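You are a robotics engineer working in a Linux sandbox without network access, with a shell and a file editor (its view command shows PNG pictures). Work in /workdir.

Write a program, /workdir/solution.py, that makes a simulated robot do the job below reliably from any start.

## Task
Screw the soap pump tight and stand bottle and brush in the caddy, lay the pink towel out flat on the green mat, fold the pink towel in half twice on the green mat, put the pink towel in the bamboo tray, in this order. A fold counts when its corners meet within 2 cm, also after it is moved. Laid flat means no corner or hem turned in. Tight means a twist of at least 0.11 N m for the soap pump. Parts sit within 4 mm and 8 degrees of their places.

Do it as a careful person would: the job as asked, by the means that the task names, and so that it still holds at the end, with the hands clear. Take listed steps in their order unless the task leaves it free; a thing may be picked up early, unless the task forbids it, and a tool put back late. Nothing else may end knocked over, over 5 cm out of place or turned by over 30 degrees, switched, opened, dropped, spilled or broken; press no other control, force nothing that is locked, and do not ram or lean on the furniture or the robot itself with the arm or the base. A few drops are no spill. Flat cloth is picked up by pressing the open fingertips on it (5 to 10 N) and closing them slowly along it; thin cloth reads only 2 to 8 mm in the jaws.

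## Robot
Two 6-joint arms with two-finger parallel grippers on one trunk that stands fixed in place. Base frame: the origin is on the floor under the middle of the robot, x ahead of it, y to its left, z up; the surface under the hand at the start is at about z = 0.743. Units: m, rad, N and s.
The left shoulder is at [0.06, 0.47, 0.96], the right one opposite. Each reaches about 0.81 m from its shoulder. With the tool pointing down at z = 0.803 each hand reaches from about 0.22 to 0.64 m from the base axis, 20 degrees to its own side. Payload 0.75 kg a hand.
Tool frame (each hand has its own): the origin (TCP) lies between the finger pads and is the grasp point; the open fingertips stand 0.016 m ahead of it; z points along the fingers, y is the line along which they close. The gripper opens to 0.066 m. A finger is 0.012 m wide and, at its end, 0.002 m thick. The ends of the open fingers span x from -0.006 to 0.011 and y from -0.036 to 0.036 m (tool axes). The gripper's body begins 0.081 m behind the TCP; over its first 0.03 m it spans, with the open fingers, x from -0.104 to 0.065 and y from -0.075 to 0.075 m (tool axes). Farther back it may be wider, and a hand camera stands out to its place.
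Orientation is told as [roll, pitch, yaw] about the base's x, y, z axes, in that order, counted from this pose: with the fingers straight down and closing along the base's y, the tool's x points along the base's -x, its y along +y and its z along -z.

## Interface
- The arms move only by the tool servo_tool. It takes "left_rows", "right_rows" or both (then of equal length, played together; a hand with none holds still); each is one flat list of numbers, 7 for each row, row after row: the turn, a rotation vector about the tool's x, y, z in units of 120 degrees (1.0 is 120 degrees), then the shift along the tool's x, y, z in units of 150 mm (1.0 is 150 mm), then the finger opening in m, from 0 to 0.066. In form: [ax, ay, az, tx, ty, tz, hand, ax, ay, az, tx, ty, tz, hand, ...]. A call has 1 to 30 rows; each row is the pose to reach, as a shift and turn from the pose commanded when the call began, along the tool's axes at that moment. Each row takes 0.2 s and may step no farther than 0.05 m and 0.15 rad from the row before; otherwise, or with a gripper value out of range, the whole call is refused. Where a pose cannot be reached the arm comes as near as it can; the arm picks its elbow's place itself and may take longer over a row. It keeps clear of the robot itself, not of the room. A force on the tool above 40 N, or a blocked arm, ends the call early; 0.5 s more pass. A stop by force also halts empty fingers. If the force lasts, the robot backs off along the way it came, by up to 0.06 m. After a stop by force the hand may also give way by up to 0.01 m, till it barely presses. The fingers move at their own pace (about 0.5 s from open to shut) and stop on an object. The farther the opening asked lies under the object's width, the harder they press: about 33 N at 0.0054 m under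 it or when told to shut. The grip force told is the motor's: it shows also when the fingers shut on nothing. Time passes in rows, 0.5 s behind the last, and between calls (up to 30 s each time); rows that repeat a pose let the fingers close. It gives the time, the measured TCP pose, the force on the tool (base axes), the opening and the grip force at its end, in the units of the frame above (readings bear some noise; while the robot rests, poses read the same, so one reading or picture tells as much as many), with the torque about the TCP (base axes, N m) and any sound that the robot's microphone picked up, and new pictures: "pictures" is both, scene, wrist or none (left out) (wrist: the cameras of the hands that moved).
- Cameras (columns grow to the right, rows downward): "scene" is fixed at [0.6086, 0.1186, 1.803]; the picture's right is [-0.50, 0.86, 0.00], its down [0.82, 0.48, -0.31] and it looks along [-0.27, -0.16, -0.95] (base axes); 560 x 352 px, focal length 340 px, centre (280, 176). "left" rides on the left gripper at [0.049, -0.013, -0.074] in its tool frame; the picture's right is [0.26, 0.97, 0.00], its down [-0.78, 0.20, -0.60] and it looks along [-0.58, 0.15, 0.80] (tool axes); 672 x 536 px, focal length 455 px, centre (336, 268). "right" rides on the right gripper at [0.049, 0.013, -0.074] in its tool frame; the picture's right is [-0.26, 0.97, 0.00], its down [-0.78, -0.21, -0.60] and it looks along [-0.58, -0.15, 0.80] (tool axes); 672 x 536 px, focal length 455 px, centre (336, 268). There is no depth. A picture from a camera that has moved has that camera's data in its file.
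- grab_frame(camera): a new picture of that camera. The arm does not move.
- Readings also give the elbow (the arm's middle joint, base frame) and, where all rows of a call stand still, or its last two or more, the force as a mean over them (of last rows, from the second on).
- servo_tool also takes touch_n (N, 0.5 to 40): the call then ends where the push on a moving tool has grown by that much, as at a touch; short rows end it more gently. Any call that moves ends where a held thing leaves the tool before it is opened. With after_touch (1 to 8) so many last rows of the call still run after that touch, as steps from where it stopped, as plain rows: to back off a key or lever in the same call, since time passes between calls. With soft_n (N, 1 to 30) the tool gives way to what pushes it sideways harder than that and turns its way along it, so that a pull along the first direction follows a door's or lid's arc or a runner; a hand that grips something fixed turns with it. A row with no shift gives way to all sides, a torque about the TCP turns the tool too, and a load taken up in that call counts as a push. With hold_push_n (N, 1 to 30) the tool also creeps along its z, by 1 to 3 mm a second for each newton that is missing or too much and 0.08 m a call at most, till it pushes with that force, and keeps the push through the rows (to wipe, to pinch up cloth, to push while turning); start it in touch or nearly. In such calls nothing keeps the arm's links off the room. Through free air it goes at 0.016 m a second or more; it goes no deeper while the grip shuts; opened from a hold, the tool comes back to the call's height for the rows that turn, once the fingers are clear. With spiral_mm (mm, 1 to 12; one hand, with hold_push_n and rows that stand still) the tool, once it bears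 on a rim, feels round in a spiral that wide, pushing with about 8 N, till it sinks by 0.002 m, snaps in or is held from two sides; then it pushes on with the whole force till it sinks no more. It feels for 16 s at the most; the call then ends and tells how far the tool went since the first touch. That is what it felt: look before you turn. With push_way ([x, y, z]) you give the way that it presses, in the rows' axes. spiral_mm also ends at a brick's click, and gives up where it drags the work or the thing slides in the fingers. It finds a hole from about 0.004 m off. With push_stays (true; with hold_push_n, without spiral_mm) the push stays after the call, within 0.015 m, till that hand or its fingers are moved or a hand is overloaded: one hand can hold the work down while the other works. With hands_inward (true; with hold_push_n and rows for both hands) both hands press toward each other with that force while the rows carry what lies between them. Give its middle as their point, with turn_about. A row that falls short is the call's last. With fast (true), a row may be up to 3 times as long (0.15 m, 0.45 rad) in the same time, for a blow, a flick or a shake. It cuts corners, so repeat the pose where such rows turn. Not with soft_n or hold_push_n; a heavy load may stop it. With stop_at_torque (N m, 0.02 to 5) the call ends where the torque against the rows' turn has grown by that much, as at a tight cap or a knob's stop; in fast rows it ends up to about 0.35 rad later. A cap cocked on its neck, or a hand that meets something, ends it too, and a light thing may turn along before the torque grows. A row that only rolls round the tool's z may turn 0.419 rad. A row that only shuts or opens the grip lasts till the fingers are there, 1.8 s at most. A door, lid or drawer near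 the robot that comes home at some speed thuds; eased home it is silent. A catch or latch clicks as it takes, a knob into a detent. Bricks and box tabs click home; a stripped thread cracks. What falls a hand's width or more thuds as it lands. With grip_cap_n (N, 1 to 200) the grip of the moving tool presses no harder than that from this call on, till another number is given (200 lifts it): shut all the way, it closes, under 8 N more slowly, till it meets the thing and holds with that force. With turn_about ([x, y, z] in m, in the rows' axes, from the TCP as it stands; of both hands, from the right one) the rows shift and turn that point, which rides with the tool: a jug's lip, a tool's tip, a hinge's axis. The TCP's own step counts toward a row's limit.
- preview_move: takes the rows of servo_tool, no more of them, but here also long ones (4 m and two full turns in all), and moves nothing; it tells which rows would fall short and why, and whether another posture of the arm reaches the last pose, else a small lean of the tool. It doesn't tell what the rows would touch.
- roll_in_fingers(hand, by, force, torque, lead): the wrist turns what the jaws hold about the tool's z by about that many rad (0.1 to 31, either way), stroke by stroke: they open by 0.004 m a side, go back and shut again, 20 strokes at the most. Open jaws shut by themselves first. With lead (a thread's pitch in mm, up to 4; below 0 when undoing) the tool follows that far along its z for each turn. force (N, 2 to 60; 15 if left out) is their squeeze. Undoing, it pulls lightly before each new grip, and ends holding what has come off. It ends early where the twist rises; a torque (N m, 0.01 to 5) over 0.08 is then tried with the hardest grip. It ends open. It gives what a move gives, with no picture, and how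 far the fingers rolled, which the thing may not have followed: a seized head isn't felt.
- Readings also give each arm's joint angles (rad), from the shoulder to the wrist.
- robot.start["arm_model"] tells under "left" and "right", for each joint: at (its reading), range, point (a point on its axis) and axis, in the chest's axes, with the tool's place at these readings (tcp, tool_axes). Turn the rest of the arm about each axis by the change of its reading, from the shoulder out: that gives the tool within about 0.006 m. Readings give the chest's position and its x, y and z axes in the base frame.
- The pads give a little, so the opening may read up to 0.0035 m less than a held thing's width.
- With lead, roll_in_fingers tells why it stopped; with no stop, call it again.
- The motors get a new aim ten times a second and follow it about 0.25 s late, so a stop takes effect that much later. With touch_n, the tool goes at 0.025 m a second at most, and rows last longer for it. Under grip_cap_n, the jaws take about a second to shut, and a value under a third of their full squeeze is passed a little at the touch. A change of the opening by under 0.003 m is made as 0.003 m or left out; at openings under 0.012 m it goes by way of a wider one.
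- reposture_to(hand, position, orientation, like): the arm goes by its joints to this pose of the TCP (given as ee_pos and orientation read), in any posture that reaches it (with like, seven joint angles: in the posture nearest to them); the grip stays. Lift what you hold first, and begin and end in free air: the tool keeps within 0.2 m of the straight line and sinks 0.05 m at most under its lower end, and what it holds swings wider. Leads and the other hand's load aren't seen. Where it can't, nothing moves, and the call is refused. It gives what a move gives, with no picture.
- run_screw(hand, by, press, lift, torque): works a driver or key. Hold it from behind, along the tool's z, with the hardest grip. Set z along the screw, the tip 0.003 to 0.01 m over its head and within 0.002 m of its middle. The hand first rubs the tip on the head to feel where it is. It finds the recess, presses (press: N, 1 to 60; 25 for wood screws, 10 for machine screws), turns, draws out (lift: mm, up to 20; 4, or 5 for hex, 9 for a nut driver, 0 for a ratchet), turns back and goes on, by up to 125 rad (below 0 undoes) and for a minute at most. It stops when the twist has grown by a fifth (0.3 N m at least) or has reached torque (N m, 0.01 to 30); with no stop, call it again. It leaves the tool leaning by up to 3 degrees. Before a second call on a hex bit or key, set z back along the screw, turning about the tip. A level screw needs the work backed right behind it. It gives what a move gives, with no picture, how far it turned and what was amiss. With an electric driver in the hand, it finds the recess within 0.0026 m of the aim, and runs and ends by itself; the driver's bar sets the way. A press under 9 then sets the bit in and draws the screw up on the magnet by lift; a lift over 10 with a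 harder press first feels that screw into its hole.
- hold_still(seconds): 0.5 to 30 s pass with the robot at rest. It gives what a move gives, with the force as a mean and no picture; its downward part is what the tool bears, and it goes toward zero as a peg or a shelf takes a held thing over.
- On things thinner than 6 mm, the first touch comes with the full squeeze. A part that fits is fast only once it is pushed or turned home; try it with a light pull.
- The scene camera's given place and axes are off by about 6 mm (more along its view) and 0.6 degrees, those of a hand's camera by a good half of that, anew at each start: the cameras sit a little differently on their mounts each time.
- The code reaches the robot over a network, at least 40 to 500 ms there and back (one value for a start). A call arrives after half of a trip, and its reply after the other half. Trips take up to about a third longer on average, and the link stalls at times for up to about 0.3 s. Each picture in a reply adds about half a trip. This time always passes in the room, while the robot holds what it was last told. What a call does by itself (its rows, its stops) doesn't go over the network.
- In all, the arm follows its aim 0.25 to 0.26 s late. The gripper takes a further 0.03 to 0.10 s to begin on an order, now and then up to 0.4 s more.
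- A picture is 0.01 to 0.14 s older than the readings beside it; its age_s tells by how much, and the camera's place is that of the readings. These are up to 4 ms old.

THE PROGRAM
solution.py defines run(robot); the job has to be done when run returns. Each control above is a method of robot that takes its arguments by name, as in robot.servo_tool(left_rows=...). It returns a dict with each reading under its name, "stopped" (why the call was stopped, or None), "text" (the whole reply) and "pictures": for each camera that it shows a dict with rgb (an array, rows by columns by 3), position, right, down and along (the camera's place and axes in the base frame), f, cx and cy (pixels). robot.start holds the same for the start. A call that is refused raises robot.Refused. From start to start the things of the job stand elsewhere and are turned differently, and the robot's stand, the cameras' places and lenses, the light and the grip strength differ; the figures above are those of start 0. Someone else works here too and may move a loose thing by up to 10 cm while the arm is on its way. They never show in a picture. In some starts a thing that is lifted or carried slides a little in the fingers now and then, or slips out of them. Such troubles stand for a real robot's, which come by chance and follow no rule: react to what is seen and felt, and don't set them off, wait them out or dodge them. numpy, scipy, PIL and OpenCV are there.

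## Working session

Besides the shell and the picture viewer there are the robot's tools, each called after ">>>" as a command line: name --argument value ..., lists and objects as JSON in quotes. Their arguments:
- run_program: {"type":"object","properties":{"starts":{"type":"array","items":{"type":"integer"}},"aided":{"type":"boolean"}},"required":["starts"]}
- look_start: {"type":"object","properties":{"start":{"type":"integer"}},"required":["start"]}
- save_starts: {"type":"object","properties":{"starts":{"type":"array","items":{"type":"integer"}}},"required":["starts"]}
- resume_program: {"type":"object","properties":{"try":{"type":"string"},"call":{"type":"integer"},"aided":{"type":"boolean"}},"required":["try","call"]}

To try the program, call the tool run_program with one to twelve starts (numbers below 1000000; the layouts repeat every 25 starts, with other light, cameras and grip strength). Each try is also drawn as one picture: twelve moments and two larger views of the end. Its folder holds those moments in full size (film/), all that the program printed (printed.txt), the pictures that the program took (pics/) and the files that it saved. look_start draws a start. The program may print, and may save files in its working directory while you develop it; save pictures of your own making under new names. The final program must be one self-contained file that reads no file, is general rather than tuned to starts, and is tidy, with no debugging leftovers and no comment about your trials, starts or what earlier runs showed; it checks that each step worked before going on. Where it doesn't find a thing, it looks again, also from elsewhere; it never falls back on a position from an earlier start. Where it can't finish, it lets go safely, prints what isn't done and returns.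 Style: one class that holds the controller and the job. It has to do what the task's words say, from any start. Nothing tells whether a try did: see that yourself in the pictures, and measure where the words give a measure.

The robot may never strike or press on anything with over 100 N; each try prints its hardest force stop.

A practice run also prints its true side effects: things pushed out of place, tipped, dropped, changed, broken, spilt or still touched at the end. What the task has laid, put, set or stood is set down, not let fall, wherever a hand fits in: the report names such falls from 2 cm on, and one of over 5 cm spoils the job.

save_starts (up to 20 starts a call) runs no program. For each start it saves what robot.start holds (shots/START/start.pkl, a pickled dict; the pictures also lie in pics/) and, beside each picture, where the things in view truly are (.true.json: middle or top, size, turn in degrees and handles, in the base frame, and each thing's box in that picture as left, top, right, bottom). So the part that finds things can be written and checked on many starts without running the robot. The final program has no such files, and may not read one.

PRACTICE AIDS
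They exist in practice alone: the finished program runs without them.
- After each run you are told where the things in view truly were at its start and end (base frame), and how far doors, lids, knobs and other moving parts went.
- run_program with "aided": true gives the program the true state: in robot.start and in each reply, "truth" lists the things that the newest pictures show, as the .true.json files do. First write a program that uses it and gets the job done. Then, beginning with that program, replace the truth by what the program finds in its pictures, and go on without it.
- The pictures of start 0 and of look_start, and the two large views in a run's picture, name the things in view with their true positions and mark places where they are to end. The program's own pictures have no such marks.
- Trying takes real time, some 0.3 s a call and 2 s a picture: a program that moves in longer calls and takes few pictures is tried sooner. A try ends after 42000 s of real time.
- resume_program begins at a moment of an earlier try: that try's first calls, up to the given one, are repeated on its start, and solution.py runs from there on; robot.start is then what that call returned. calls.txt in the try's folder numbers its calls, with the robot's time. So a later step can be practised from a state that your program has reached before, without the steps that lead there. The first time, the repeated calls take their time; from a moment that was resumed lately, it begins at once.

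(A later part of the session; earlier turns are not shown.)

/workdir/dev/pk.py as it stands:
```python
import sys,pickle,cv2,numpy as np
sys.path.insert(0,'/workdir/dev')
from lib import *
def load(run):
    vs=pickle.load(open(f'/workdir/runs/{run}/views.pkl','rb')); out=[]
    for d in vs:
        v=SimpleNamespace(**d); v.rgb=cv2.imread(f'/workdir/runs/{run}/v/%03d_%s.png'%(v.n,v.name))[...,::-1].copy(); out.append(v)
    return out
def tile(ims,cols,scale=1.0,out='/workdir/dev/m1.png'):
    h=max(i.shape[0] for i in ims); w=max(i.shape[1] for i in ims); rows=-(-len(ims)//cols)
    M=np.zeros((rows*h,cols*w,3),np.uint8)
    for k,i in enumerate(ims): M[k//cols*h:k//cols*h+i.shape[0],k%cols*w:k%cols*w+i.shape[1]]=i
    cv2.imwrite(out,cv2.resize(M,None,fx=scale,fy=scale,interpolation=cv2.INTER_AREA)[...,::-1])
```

```bash
cd /workdir; for s in 313 317 321 318; do echo == $s; grep -A22 -m1 "TOPPLED" runs/028_start$s/log.txt | grep -v TOWEL | cut -c1-150; done; cat /tmp/b.py
```

```text
== 313
[288.7] TOPPLED [[0.358, 0.082, 0.768], 90, 138.0]
[288.7] RETRY RuntimeError('toppled') ['stand_in_caddy', 'topple']
[296.6]   see caddy [302.3, 341.4, 739.8] tilt 0 err [3.3, -2.6, -0.2] q 0.00 
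[299.8]   see soap bottle with its pump [323.5, 41.8, 768.0] tilt 90 err [2.6, -0.9, -0.0] q 0.00 
[306.3]   see soap bottle with its pump NONE
[312.1]   see soap bottle with its pump [324.8, 41.5, 768.0] tilt 90 err [2.5, 0.1, -0.0] q 0.00 
[318.1]   see soap bottle with its pump NONE
[323.9]   see soap bottle with its pump [325.6, 40.4, 768.0] tilt 90 err [3.4, -1.1, -0.0] q 0.00 
[329.6]   see soap bottle with its pump NONE
[335.4]   see soap bottle with its pump [325.6, 40.3, 767.9] tilt 90 err [3.2, -1.2, -0.1] q 0.00 
[341.2]   see soap bottle with its pump NONE
[347.0]   see soap bottle with its pump [325.7, 41.2, 768.0] tilt 90 err [3.5, -0.3, -0.0] q 0.00 
[352.8]   see soap bottle with its pump NONE
[358.7]   see soap bottle with its pump [325.2, 40.8, 768.0] tilt 90 err [2.8, -0.7, -0.0] q 0.00 
[358.7] RETRY RuntimeError('the soap bottle with its pump could not be approached') ['stand_in_caddy', 'stand_in_caddy', 'set_upright', 'lay_outward',
[363.5]   see caddy [301.9, 342.2, 739.8] tilt 0 err [2.9, -1.8, -0.2] q 0.00 
[366.2]   see soap bottle with its pump [323.6, 44.2, 767.9] tilt 90 err [1.6, 2.4, -0.1] q 0.00 
[372.0]   see soap bottle with its pump NONE
[377.7]   see soap bottle with its pump [325.6, 39.9, 767.9] tilt 90 err [3.4, -1.6, -0.1] q 0.00 
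[383.4]   see soap bottle with its pump NONE
[389.3]   see soap bottle with its pump [325.0, 41.2, 768.0] tilt 90 err [2.8, -0.3, -0.0] q 0.00 
== 317
[218.9] TOPPLED [[0.338, 0.115, 0.768], 90, -5.0]
[218.9] RETRY RuntimeError('toppled') ['stand_in_caddy', 'topple']
[225.2]   see caddy [292.9, 325.0, 739.7] tilt 0 err [7.9, -1.0, -0.3] q 0.00 
[227.5]   see soap bottle with its pump [341.1, 60.1, 768.0] tilt 90 err [7.4, -1.1, 0.0] q 0.00 
[233.7]   see soap bottle with its pump NONE
[239.4]   see soap bottle with its pump [350.2, 144.3, 768.0] tilt 90 err [4.6, -24.2, 0.0] q 0.00 
[243.0]   see soap bottle with its pump NONE
[246.8]   see soap bottle with its pump [340.7, 60.3, 768.0] tilt 90 err [8.6, -1.1, 0.0] q 0.00 
[252.6]   see soap bottle with its pump NONE
[258.3]   see soap bottle with its pump NONE
[261.7]   see soap bottle with its pump NONE
[264.2]   see soap bottle with its pump NONE
[265.5]   see soap bottle with its pump NONE
[267.4]   see soap bottle with its pump NONE
[268.9]   see soap bottle with its pump NONE
[270.6]   see soap bottle with its pump NONE
[272.1]   see soap bottle with its pump [342.9, 59.8, 768.0] tilt 90 err [0.2, -1.4, -0.0] q 0.00 
[273.5]   see soap bottle with its pump NONE
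[274.9]   see soap bottle with its pump NONE
[276.6]   see soap bottle with its pump NONE
[276.6] RETRY RuntimeError('the soap bottle with its pump was not found') ['stand_in_caddy', 'stand_in_caddy', 'set_upright', 'lay_outward', 'take', '
== 321
[228.0] TOPPLED [[0.306, -0.045, 0.768], 90, 2.0]
[228.0] RETRY RuntimeError('toppled') ['stand_in_caddy', 'topple']
[234.4]   see caddy [301.4, 315.8, 739.7] tilt 0 err [1.4, 0.8, -0.3] q 0.00 
[236.9]   see soap bottle with its pump NONE
[241.1]   see soap bottle with its pump [303.6, 0.3, 768.0] tilt 90 err [3.8, -8.3, -0.0] q 0.00 
[246.6]   see soap bottle with its pump [307.1, 6.0, 768.0] tilt 90 err [1.2, -3.0, -0.0] q 0.00 
[249.5]   see soap bottle with its pump NONE
[252.9]   see soap bottle with its pump [306.6, 4.5, 768.0] tilt 90 err [3.8, -4.4, -0.0] q 0.00 
[255.7]   see soap bottle with its pump NONE
[258.6]   see soap bottle with its pump [307.2, 4.4, 768.0] tilt 90 err [0.9, -4.6, -0.0] q 0.00 
[261.6]   see soap bottle with its pump NONE
[264.9]   see soap bottle with its pump [307.5, 4.1, 768.0] tilt 90 err [1.4, -4.9, -0.0] q 0.00 
[267.8]   see soap bottle with its pump NONE
[271.2]   see soap bottle with its pump [307.3, 5.0, 768.0] tilt 90 err [1.3, -4.0, -0.0] q 0.00 
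[274.2]   see soap bottle with its pump NONE
[277.6]   see soap bottle with its pump [307.1, 4.8, 768.0] tilt 90 err [1.0, -4.2, -0.0] q 0.00 
[277.6] RETRY RuntimeError('the soap bottle with its pump could not be approached') ['stand_in_caddy', 'stand_in_caddy', 'set_upright', 'lay_outward',
[281.9]   see caddy [301.5, 314.9, 739.8] tilt 0 err [1.5, -0.1, -0.2] q 0.00 
[285.0]   see soap bottle with its pump [306.1, 5.1, 767.9] tilt 90 err [3.6, -3.8, -0.0] q 0.00 
[287.9]   see soap bottle with its pump NONE
[290.7]   see soap bottle with its pump [307.4, 3.8, 768.0] tilt 90 err [0.6, -5.2, -0.0] q 0.00 
== 318
[301.6] TOPPLED [[0.383, 0.462, 0.759], 90, -82.0]
[301.6] RETRY RuntimeError('toppled') ['stand_in_caddy', 'topple']
[308.2]   see caddy with the bottle [341.7, 356.1, 738.7] tilt 0 err [-3.3, 0.1, -1.3] q 1.00 
[309.9]   see brush [348.4, 456.3, 759.0] tilt 90 err [-2.0, -0.9, -0.0] q 0.00 
[315.1] left 4 at [328.1 448.6 826.1] err [ -3.5 -11.5   3.5] F [0.1, 1.4, 1.9] w 54.0 out of reach
[315.1]   see brush NONE
[320.9]   see brush [348.7, 457.9, 759.0] tilt 90 err [-1.6, 0.2, -0.0] q 0.00 
[325.3] left 4 at [326.7 454.1 826.2] err [-5.3 -7.1  3.7] F [1.8, 1.1, 5.5] w 54.0 out of reach
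[325.3]   see brush NONE
[331.6]   see brush [348.8, 458.2, 759.0] tilt 90 err [-1.6, 1.2, -0.0] q 0.00 
[335.9]   see brush NONE
[340.0]   see brush [349.1, 457.4, 759.0] tilt 90 err [-1.3, 0.4, -0.0] q 0.00 
[344.6] left 4 at [329.2 454.2 828.1] err [-3.2 -6.9  5.5] F [1.6, 1.7, 5.6] w 54.0 out of reach
[344.6]   see brush NONE
[350.4]   see brush [349.1, 458.7, 759.0] tilt 90 err [-1.2, 1.0, -0.0] q 0.00 
[354.7]   see brush NONE
[358.8]   see brush [348.6, 456.9, 759.0] tilt 90 err [-1.8, -0.0, -0.0] q 0.00 
[358.8] RETRY RuntimeError('the brush could not be approached') ['stand_in_caddy', 'stand_in_caddy', 'set_upright', 'lay_outward', 'take']
[362.5]   see caddy with the bottle [341.1, 356.7, 738.7] tilt 0 err [-3.9, 0.7, -1.3] q 1.00 
[364.2]   see brush [348.2, 455.8, 759.0] tilt 90 err [-2.1, -1.4, -0.0] q 0.00 
[368.9]   see brush NONE
import sys; sys.path.insert(0,"/workdir/dev")
from pk import *
run=sys.argv[1]; ns=[int(a) for a in sys.argv[2].split(',')]; cols=int(sys.argv[3]) if len(sys.argv)>3 else 3; sc=float(sys.argv[4]) if len(sys.argv)>4 else .8
vs=load(run); ims=[]
for n in ns:
    v=vs[n]; im=v.rgb.copy()
    if v.name=='scene':
        c=project(v,np.array([.39,-.08,.78])); x,y=int(c[0]),int(c[1]); im=cv2.resize(im[max(y-107,0):y+107,max(x-134,0):x+134],None,fx=2.5,fy=2.5,interpolation=cv2.INTER_CUBIC)
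    cv2.putText(im,f'{run} t{v.t:.0f} {v.name} n{v.n}',(5,20),0,.7,(255,255,0),2); ims.append(im)
tile(ims,cols,sc)
```

```bash
cd /workdir/dev; wc -l src/*.py
```

```text
   309 src/a_head.py
   276 src/b_things.py
   160 src/c_cloth.py
   342 src/j_motion.py
   450 src/m_things.py
   543 src/p_towel.py
     4 src/z_run.py
  2084 total
```

```bash
cd /workdir/dev; cat src/m_things.py
```

```text
    # ------------------------------------------------------------ finding the small things

    def drawn(self, view, *shapes):
        """The part of a picture that these things cover, with a margin."""
        parts = [placed(self.things[shape.name], part) for shape in shapes if shape.name in self.things
                 for part in shape.parts + shape.bulk]
        return cv2.dilate(silhouette(view, parts).view(np.uint8), np.ones((7, 7), np.uint8)) > 0

    def notice(self, view, shape, track=False):
        """Notes where a thing rests, if a picture shows it. Tracking, its last pose is tried first."""
        last, pose, quality = self.things.get(shape.name), None, 0
        hidden = self.drawn(view, *[CADDY] * (shape is PUMP))
        if track:
            pose, quality = fit_outline(view, shape, last, CLOSE_BY, hidden)
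            pose = at_height(pose[0], last[0][2]), pose[1]
        if quality < 0.75:
            pose = find(view, shape, self.mat, hidden, self.retrying)
            if pose is not None and shape in (PUMP, DISPENSER) and stands(pose) and view.name != "scene":
                pose = pose[0], facing_nozzle(view, pose[0] + (shape is DISPENSER) * SCREWED)
        if pose is not None:
            self.things[shape.name] = pose
        self.seen(shape, pose, quality)
        return pose is not None

    def middle(self, shape):
        return placed(self.things[shape.name], shape.middle)

    def locate(self, shape):
        """Looks for a thing where it was last, then with the scene camera, then all over the table."""
        def close_look(spot):
            distance = norm((spot - self.arm["left"].links.shoulder)[:2])
            return self.notice(self.watch("left", spot, 0.3, np.clip(2 * distance - 0.45, 0, 0.4)), shape, shape is FILLED)

        if shape.name in self.things and close_look(self.middle(shape)):
            return
        self.park("left")
        if self.notice(self.look("scene"), shape) and close_look(self.middle(shape)):
            return
        for x, y in ((0.3, 0.4), (0.47, 0.4), (0.64, 0.4), (0.64, 0.22), (0.47, 0.22), (0.3, 0.22), (0.3, 0.03), (0.47, 0.03)):
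            if close_look(np.array([x, y, TABLE_Z + 0.03])) and close_look(self.middle(shape)):
                return
        raise RuntimeError(f"the {shape.name} was not found")

    # ------------------------------------------------------------ taking, carrying and setting down

    def columns(self, but):
        """Upright cylinders (x, y, top, radius) that hold the small things, except one."""
        return np.array([[*placed(pose, np.array(middle)) + radius * UP, radius] for name, pose in self.things.items()
                         if SHAPES[name] is not but for middle, radius in SHAPES[name].columns]).reshape(-1, 4)

    def has_room(self, position, axes, opening, shape, margin, hand="left"):
        """Whether a hand can come to a pose from above without touching anything but a thing."""
        if not all(self.within_reach(hand, position + rise * UP, axes) for rise in (0, 0.035)):
            return False
        points, columns = placed((position, axes), gripper_points(opening)), self.columns(shape)
        beside = norm(points[:, None, :2] - columns[:, :2]) - columns[:, 3]
        platform = np.maximum(points[:, 0] - PLATFORM_X, points[:, 2] - PLATFORM_Z)
        own_base = norm((points - self.arm[hand].links.shoulder)[:, :2]) - BASE_RADIUS
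        return (np.all(np.maximum(beside, 2 * (points[:, 2:] - columns[:, 2])) > margin)
                and min(platform.min(), own_base.min()) > margin
                and points[:, 2].min() > ground_height(self.mat, position) + 0.001)

    def upright_grips(self, shape, feet, grip, opening):
        """Tool poses with one common lean that hold a round thing standing at each of several places."""
        for margin in (0.014, 0.007, 0.0):
            for lean in np.radians(sorted(range(-32, 53, 4), key=lambda lean: abs(lean - 1))):
                poses = []
                for foot in feet:
                    frames = (tool_axes(self.outward("left", foot) + spin, lean)
                              for spin in np.radians(sorted(range(-135, 136, 15), key=abs)))
                    options = ((foot + grip[0] * UP - axes @ [PAD_X, 0, grip[1]], axes) for axes in frames)
                    poses.append(next((pose for pose in options if self.has_room(*pose, opening, shape, margin)), None))
                if all(poses):
                    return poses
        raise RuntimeError(f"there is no room to hold the {shape.name}")

    def collar_grip(self, shape, pose, height):
        """A tool pose over the pump's collar, with the nozzle between the fingers."""
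        out = self.outward("left", pose[0])
        for _, axes in leanings(out + wrap(heading(pose[1][:, 0]) - out, np.pi), out, 30):
            if stands(pose) and self.has_room(pose[0] + height * UP, axes, 0.055, shape, 0.002):
                return pose[0] + height * UP, axes
        raise RuntimeError(f"there is no room to hold the {shape.name}")

    def waist_grip(self, shape, pose):
        """A tool pose that holds a lying thing across its waist."""
        waist, along = placed(pose, shape.waist[0] * UP), heading(pose[1][:, 2])
        options = sorted(((cost + 1.5 * abs(off), axes)
                          for off in ((0, -15, 15, -30, 30, -75, 75) if shape is PUMP else (0, -12, 12))
                          for cost, axes in leanings(along + np.radians(off), self.outward("left", waist), 45)),
                         key=lambda option: option[0])
        for margin in (0.008, 0.0):
            for _, axes in options:
                for rise in np.arange(0, 0.26 * shape.waist[1], 0.003):
                    position = waist + rise * UP - axes @ [PAD_X, 0, 0.007]
                    if not stands(pose) and self.has_room(position, axes, shape.waist[1] + 0.017, shape, margin):
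                        return position, axes
        raise RuntimeError(f"there is no room to hold the {shape.name}")

    def take(self, shape, plan, opening, force, hover):
        """Grips a thing with the left hand as a plan for its pose says, following it if it is moved meanwhile."""
        for _ in range(5):
            first = self.things[shape.name]
            spot, frame = plan(first)
            self.travel("left", self.pulled_in("left", spot - hover * frame[:, 2] + 0.012 * frame[:, 0], frame), frame, opening)
            for _ in range(2):
                if not self.notice(self.look("left"), shape, track=True):
                    self.locate(shape)
                    break
                if not alike(first, self.things[shape.name], 0.007, 0.25):
                    break
                swing = about_z(heading((self.things[shape.name][1] @ first[1].T)[:, 0]))
                position, axes = self.middle(shape) + swing @ (spot - placed(first, shape.middle)), swing @ frame
                self.move("left", position - 0.8 * hover * axes[:, 2], axes)
            else:
                return self.close_on(shape, position, axes, force)
        raise RuntimeError(f"the {shape.name} could not be approached")

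    def close_on(self, shape, position, axes, force):
        """The last stretch of a grip, corrected by a look between the fingers."""
        expected = self.things[shape.name]
        stopped = self.move("left", position, axes, step=0.012)
        pose, quality = fit_outline(self.look("left"), shape, expected, CLOSE_BY, reach=0.005)
        self.seen(shape, pose, quality)
        if stopped or quality < 0.4:
            raise RuntimeError(f"the {shape.name} is not between the fingers")
        shift = placed(pose, shape.middle) - placed(expected, shape.middle)
        self.move("left", position + np.clip(shift, [-0.01, -0.01, 0], 0.01))
        self.settle("left", 0.0012, 0.002, 4)
        origin, frame = in_frame(self.pose("left"), pose)
        width = self.set_fingers("left", 0.0, 7, grip_cap_n=force)
        self.say("grip", shape.name, mm(width), mm(origin))
        if abs(width - (shape.width if stands(pose) else shape.waist[1])) > 0.005:
            raise RuntimeError(f"the {shape.name} could not be gripped")
        self.held = origin - np.array([0, origin[1] - frame[1, 2] * (origin @ frame[:, 2]), 0]), frame
        self.cargo, self.things[shape.name] = shape, pose

    def foot(self):
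        return placed(self.pose("left"), self.held[0])

    def check_hold(self):
        shape = self.cargo
        self.things[shape.name] = compose(self.pose("left"), self.held)
        if self.width("left") < shape.width - 0.008:
            self.cargo = None
            raise RuntimeError(f"the {shape.name} slipped from the fingers")

    def turned_like(self, axes):
        """The left tool's axes, turned about the vertical to face the way these do."""
        first = self.goal("left")[1]
        return about_z(heading((axes @ first.T)[:, 0])) @ first

    def carry(self, position, axes):
        """Carries the held thing to above a tool pose, by the way on which it can stay lowest."""
        shape, (start, first) = self.cargo, self.goal("left")
        columns, swing = self.columns(shape), heading((axes @ first.T)[:, 0])
        spin = self.spin("left") + swing - wrap(self.outward("left", position) - self.outward("left", start))
        swing += wrap(spin) - spin
        body = placed(compose((start, first), self.held), np.vstack(shape.parts + shape.bulk))
        under, radius = start[2] - body[:, 2].min(), norm((body - self.foot())[:, :2]).max()
        shares = np.linspace(0, 1, 2 + int(max(norm(position - start) / 0.022, abs(swing) / 0.12)))
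        frames = [about_z(share * swing) @ first for share in shares]
        aside = np.cross(unit(at_height(position - start, 0)), UP)
        options = []
        for bow in np.linspace(-0.16, 0.16, 9):
            points = start + shares[:, None] * (position - start) + bow * np.sin(np.pi * shares)[:, None] * aside
            feet = points + [frame @ self.held[0] for frame in frames]
            near = norm(feet[:, None, :2] - columns[:, :2]) < columns[:, 3] + radius + 0.02
            floor = np.where(near, columns[:, 2], MAT_Z).max(1, initial=MAT_Z) + 0.015 + under
            floor[-1] = max(floor[-1], position[2])
            points[:, 2] = (floor - 0.02 * np.maximum(np.abs(np.subtract.outer(*[np.arange(len(floor))] * 2)) - 1, 0)).max(1)
            fine = all(self.has_room(point, frame, shape.width, shape, 0.004) for point, frame in zip(points[1:-1], frames[1:-1]))
            options.append((points[:, 2].mean() + 0.05 * abs(bow) + (not fine), points))
        cost, points = min(options, key=lambda option: option[0])
        if cost > 1.5:
            points = options[4][1]
            points[:, 2] = np.maximum(points[:, 2], columns[:, 2].max() + 0.015 + under)
        path = []
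        for point, frame in zip(points, frames):
            path += self.line("left", self.pulled_in("left", point, frame), frame, 0.033, path[-1] if path else None)
        stopped = self.follow({"left": path})
        self.check_hold()
        if stopped:
            raise RuntimeError(f"the way of the {shape.name} was blocked")

    def put_down(self, foot, axes=None):
        """Carries the held thing's foot to a spot of the mat and sets it down there."""
        here, first = self.goal("left")
        if axes is None:
            swing = self.outward("left", foot) - self.outward("left", here) - self.spin("left")
            frames = [about_z(swing + extra) @ first for extra in np.radians(sorted(range(-135, 136, 15), key=abs))]
            axes = next((frame for frame in frames
                         if self.has_room(foot - frame @ self.held[0], frame, OPEN, self.cargo, 0.005)), frames[0])
        self.carry(foot - axes @ self.held[0], axes)
        self.set_down(foot - axes @ self.held[0])

    def set_down(self, position):
        """Lowers what the left hand holds until it rests, and lets go."""
        shape = self.cargo
        self.move("left", position + 0.008 * UP, step=0.01)
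        self.settle("left", 0.003, 0.002, 2)
        self.check_hold()
        self.move("left", position - 0.001 * UP, step=0.003, free=False)
        self.things[shape.name] = compose((position, self.goal("left")[1]), self.held)
        self.let_go()

    def let_go(self):
        """Opens the left hand and draws it back from what stands between its fingers."""
        self.cargo = None
        self.set_fingers("left", min(OPEN, max(self.arm["left"].opening, self.width("left") + 0.022)), 4)
        here, axes = self.goal("left")
        if here[2] < SAFE_Z:
            self.move("left", self.pulled_in("left", here - 0.07 * axes[:, 2], axes), step=0.02)

    def recover(self):
        """After a step has failed: sets down what is held, and gets both hands clear."""
        if self.cargo:
            upright = stands(self.things[self.cargo.name])
            self.resync("left")
            with suppress(RuntimeError):
                self.put_down(standing_spot(self.cargo) if upright else LYING_SPOT + lying_height(self.cargo) * UP)
        self.let_go()
        if self.goal("right")[0][2] < SAFE_Z:
            self.release_bottle()

    # ------------------------------------------------------------ fitting one thing into another

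    def sight(self, base, mouth):
        """Measures the held thing and another in one picture. Returns the offset from its foot to a spot of the other."""
        shape, view = self.cargo, self.look("left")
        self.check_hold()
        pose, quality = fit_outline(view, shape, self.things[shape.name], IN_HAND, reach=0.005)
        self.seen(shape, pose, quality, self.things[shape.name])
        if quality > 0.6:
            self.things[shape.name], self.held = pose, in_frame(self.pose("left"), pose)
        hidden = self.drawn(view, *(other for other in SHAPES.values() if other not in (base, CADDY)))
        pose, quality = fit_outline(view, base, self.things[base.name], CLOSE_BY * [1, 1, 0.5, 1, 1, 0.3], hidden)
        self.seen(base, pose, quality, self.things[base.name])
        if quality > 0.3:
            self.things[base.name] = pose
        elif base is FILLED:
            quality = fit_outline(view, DISPENSER, self.in_hole(DISPENSER, base), CLOSE_BY / 2, self.drawn(view, shape), 0.004)[1] / 2
        return placed(self.things[base.name], mouth) - self.foot(), quality

    def press_down(self, distance):
        """Lowers the left hand in short steps straight over its spot, until it has gone so far or bears on something."""
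        spot = self.goal("left")[0]
        aim = spot.copy()
        for height in np.arange(0.004, distance + 0.008, 0.004):
            aim[2] = spot[2] - height
            stopped = self.move("left", aim, step=0.0021, free=False)
            drift = self.pose("left")[0] - at_height(spot, aim[2])
            if stopped or drift[2] > 0.006:
                return
            aim -= np.clip(0.5 * drift, -0.0008, 0.0008)

    def seat(self, base, mouth, axes, depth, play, aside=0.0):
        """Brings the held thing's foot over an opening of another thing and lowers it in by a depth."""
        def aim(offset):
            frame = self.goal("left")[1]
            frame = turn(turn_between((frame @ self.held[1])[:, 2], UP)) @ frame
            return placed(self.things[base.name], mouth) + offset - frame @ self.held[0], frame

        axes = self.turned_like(axes)
        self.carry(placed(self.things[base.name], mouth) + 0.025 * UP + aside * axes[:, 0] - axes @ self.held[0], axes)
        self.set_fingers("left", 0.0, 4)
        if self.sight(base, mouth)[1] < 0.3:
            raise RuntimeError(f"the {base.name} is not where it was")
        for nudge in ([0, 0, 0], [0, 0, 0], [1, 0, 0], [-1, 0, 0], [0, 1, 0], [0, -1, 0]):
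            self.move("left", *aim(0.014 * UP), step=0.02)
            self.sight(base, mouth)
            self.move("left", *aim(0.005 * UP + play * axes @ nudge), step=0.005)
            self.settle("left", 0.0006, 0.003, 6)
            self.say("settled", mm(self.pose("left")[0] - self.goal("left")[0])); self.truth_line(self.cargo, base)
            self.press_down(depth + 0.005)
            sunk = self.sight(base, mouth)[0]
            self.say("sunk", mm(sunk)); self.truth_line(self.cargo, base)
            if sunk[2] > 0.3 * depth:
                return
        raise RuntimeError(f"the {self.cargo.name} does not go into its place")

    # ------------------------------------------------------------ the pump, the bottle and the brush

    def fetch_bottle(self):
        """Stands the bottle on the mat, where both hands reach it."""
        def grips(pose):
            return self.upright_grips(BOTTLE, [pose[0], BOTTLE_SPOT], (0.06, 0.0), OPEN)

        self.take(BOTTLE, lambda pose: grips(pose)[0], OPEN, 25, 0.085)
        self.put_down(BOTTLE_SPOT)

    def lay_outward(self, shape):
        """Moves a lying thing to the mat, with its top pointing away from the left shoulder as far as the wrist can turn it."""
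        self.take(shape, lambda pose: self.waist_grip(shape, pose), shape.waist[1] + 0.017, 15 if shape is PUMP else 25, 0.07)
        facing = heading(-self.unleaned("left")[:, 0])
        spin = np.clip(wrap(facing - heading(self.things[shape.name][1][:, 2])), -2.5, 2.5)
        axes = about_z(self.outward("left", LYING_SPOT) + spin - facing) @ self.goal("left")[1]
        foot = LYING_SPOT - shape.waist[0] * axes @ self.held[1][:, 2]
        self.put_down(at_height(foot, MAT_Z + lying_height(shape)), axes)

    def stand_up(self, shape):
        """Takes a lying thing with the hand leaning back, and swings it upright."""
        pose, spot = self.things[shape.name], standing_spot(shape)
        axes = tool_axes(heading(pose[1][:, 2]), np.radians(-38))
        position = placed(pose, shape.waist[0] * UP) - axes @ [PAD_X, 0, 0.008]
        self.travel("left", position - 1.3 * shape.waist[1] * axes[:, 2], axes, min(shape.waist[1] + 0.019, OPEN))
        self.close_on(shape, position, axes, 10 if shape is PUMP else 25)
        frame = tool_axes(self.outward("left", spot), np.radians(50))
        body = placed(self.held, np.vstack(shape.parts + shape.bulk))
        end = at_height(spot - frame @ self.held[0], MAT_Z - (body @ frame.T)[:, 2].min())
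        path = self.line("left", position + 0.03 * UP)
        self.follow({"left": path + self.line("left", end + 0.025 * UP, frame, start=path[-1])})
        self.set_down(end)

    def set_upright(self, shape):
        """Finds a thing, and stands it on the mat if it lies."""
        for _ in range(5):
            self.locate(shape)
            pose = self.things[shape.name]
            if stands(pose):
                return
            aside = wrap(heading(pose[1][:, 2]) - self.outward("left", LYING_SPOT))
            if abs(aside) < 0.3 and norm((placed(pose, shape.waist[0] * UP) - LYING_SPOT)[:2]) < 0.025:
                self.stand_up(shape)
            else:
                self.lay_outward(shape)
        raise RuntimeError(f"the {shape.name} does not come to stand")

    def hold_bottle(self, shape):
        """The right hand grips the bottle from the side."""
        pose = self.things[shape.name]
        axes = tool_axes(self.outward("right", pose[0]) + 0.35, np.radians(85))
        grip = 0.066 * UP - axes @ [PAD_X, 0, 0.004]
        self.travel("right", pose[0] + grip - 0.08 * axes[:, 2] + 0.005 * UP, axes, OPEN)
        for back in (0.04, 0.0):
            pose, quality = fit_outline(self.look("right"), shape, pose, CLOSE_BY * [1, 1, 1.5, 3, 3, 1], reach=0.012)
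            self.seen(shape, pose, quality, self.things[shape.name])
            if quality < 0.35:
                raise RuntimeError("the soap bottle is not where it was")
            self.move("right", pose[0] + grip - back * axes[:, 2], step=0.012)
        self.settle("right", tries=3)
        if abs(self.set_fingers("right", 0.0, 7, grip_cap_n=25) - BOTTLE.width) > 0.005:
            raise RuntimeError("the soap bottle could not be held")

    def release_bottle(self):
        self.set_fingers("right", OPEN)
        here, axes = self.goal("right")
        self.move("right", here - 0.08 * axes[:, 2], step=0.02)
        self.move("right", at_height(self.goal("right")[0], SAFE_Z))
        self.park("right")

    def put_on_pump(self):
        """Brings the bottle and the pump to the mat, and seats the pump on the bottle's neck."""
        self.set_upright(BOTTLE)
        if norm((self.things[BOTTLE.name][0] - BOTTLE_SPOT)[:2]) > 0.02:
            self.fetch_bottle()
        self.set_upright(PUMP)
        self.take(PUMP, lambda pose: self.collar_grip(PUMP, pose, COLLAR_GRIP), 0.055, 30, 0.065)
        self.hold_bottle(BOTTLE)
        yaw = self.outward("left", BOTTLE_SPOT) + 0.5
        self.seat(BOTTLE, NECK - 0.0019 * level(yaw) @ self.things[BOTTLE.name][1], tool_axes(yaw), 0.0065, 0.0012)
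        del self.things[PUMP.name]
        self.things[DISPENSER.name] = self.things.pop(BOTTLE.name)

    def take_dispenser(self):
        self.take(DISPENSER, lambda pose: self.collar_grip(DISPENSER, pose, SCREWED[2] + COLLAR_GRIP), 0.055, 30, 0.06)

    def regrip_collar(self, spot, back):
        """Opens the left hand, turns it back by an angle, and takes the collar anew with the fingers upright."""
        position = at_height(spot, self.pose("left")[0][2])
        self.set_fingers("left", OPEN)
        self.move("left", position, self.unleaned("left"))
        self.roll("left", -back)
        if not self.arm["left"].sure:
            self.resync("left")
        self.move("left", position, self.unleaned("left"))
        self.settle("left", 0.0012, 0.002, 3)
        if abs(self.set_fingers("left", 0.0, 6, grip_cap_n=30) - PUMP.width) > 0.005:
            raise RuntimeError("the soap pump could not be gripped")
        self.move("left", position - 0.003 * UP, free=False)

    def tighten(self, spot):
        """Screws the seated pump tight. The hand goes back by half turns, which keep the nozzle between its fingers."""
        if norm(self.goal("left")[1][:2, 2]) > 0.05:
            self.regrip_collar(spot, 0.0)
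        stops = 0
        for _ in range(16):
            turned, stopped = self.roll("left", self.roll_room("left")[1], 0.2, stop_at_torque=0.2)
            self.say("stroke %.2f" % turned, mm(self.pose("left")[0]), mm(self.width("left")), (stopped or "")[:90]); self.truth_line(PUMP, BOTTLE)
            if self.width("left") < PUMP.width - 0.005:
                raise RuntimeError("the soap pump slipped from the fingers")
            stops = stops + 1 if stopped and turned < 0.6 else int(bool(stopped))
            if stops == 2:
                return
            if not stopped or self.roll_room("left")[1] < 1.0:
                self.regrip_collar(spot, np.pi)
        raise RuntimeError("the soap pump does not get tight")

    def screw_on_pump(self):
        if DISPENSER.name in self.things:
            self.set_upright(DISPENSER)
            self.take_dispenser()
            self.cargo = None
            self.hold_bottle(DISPENSER)
        else:
            self.put_on_pump()
            self.cargo = None
        self.state("on")
        self.tighten(self.foot())
        self.let_go()
        self.release_bottle()

    def in_hole(self, shape, caddy):
        return placed(self.things[caddy.name], HOLES[shape.name] - 0.026 * UP), np.eye(3)

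    def stand_in_caddy(self, shape, caddy):
        def grips(pose):
            return self.upright_grips(shape, [pose[0], self.in_hole(shape, caddy)[0] + 0.002 * UP], (0.055, 0.006), 0.05)

        self.locate(caddy)
        self.set_upright(shape)
        if shape is BRUSH:
            self.take(shape, lambda pose: grips(pose)[0], 0.05, 25, 0.06)
            axes = grips(self.things[shape.name])[1][1]
        else:
            self.take_dispenser()
            out = self.outward("left", self.in_hole(shape, caddy)[0])
            axes = tool_axes(out + wrap(heading(self.things[caddy.name][1][:, 1]) - out, np.pi))
        self.seat(caddy, HOLES[shape.name], axes, 0.026, 0.003, 0.03)
        self.let_go()
        place = self.in_hole(shape, caddy)
        pose, quality = fit_outline(self.look("left"), shape, place, CLOSE_BY)
        self.seen(shape, pose, quality, place)
        if quality < 0.5 or norm(pose[0] - place[0]) > 0.012:
            raise RuntimeError(f"the {shape.name} does not stand in the caddy")

    def fill_caddy(self):
        scene = self.look("scene")
        for shape in (CADDY, BOTTLE, BRUSH, PUMP):
            self.notice(scene, shape)
        self.persist(self.recover, self.screw_on_pump)
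        self.steps_done = 1
        self.state("tight")
        self.persist(self.recover, self.stand_in_caddy, DISPENSER, CADDY)
        self.steps_done = 2
        del self.things[DISPENSER.name]
        self.things[FILLED.name] = self.things.pop(CADDY.name)
        self.persist(self.recover, self.stand_in_caddy, BRUSH, FILLED)
        self.rise("left")
```

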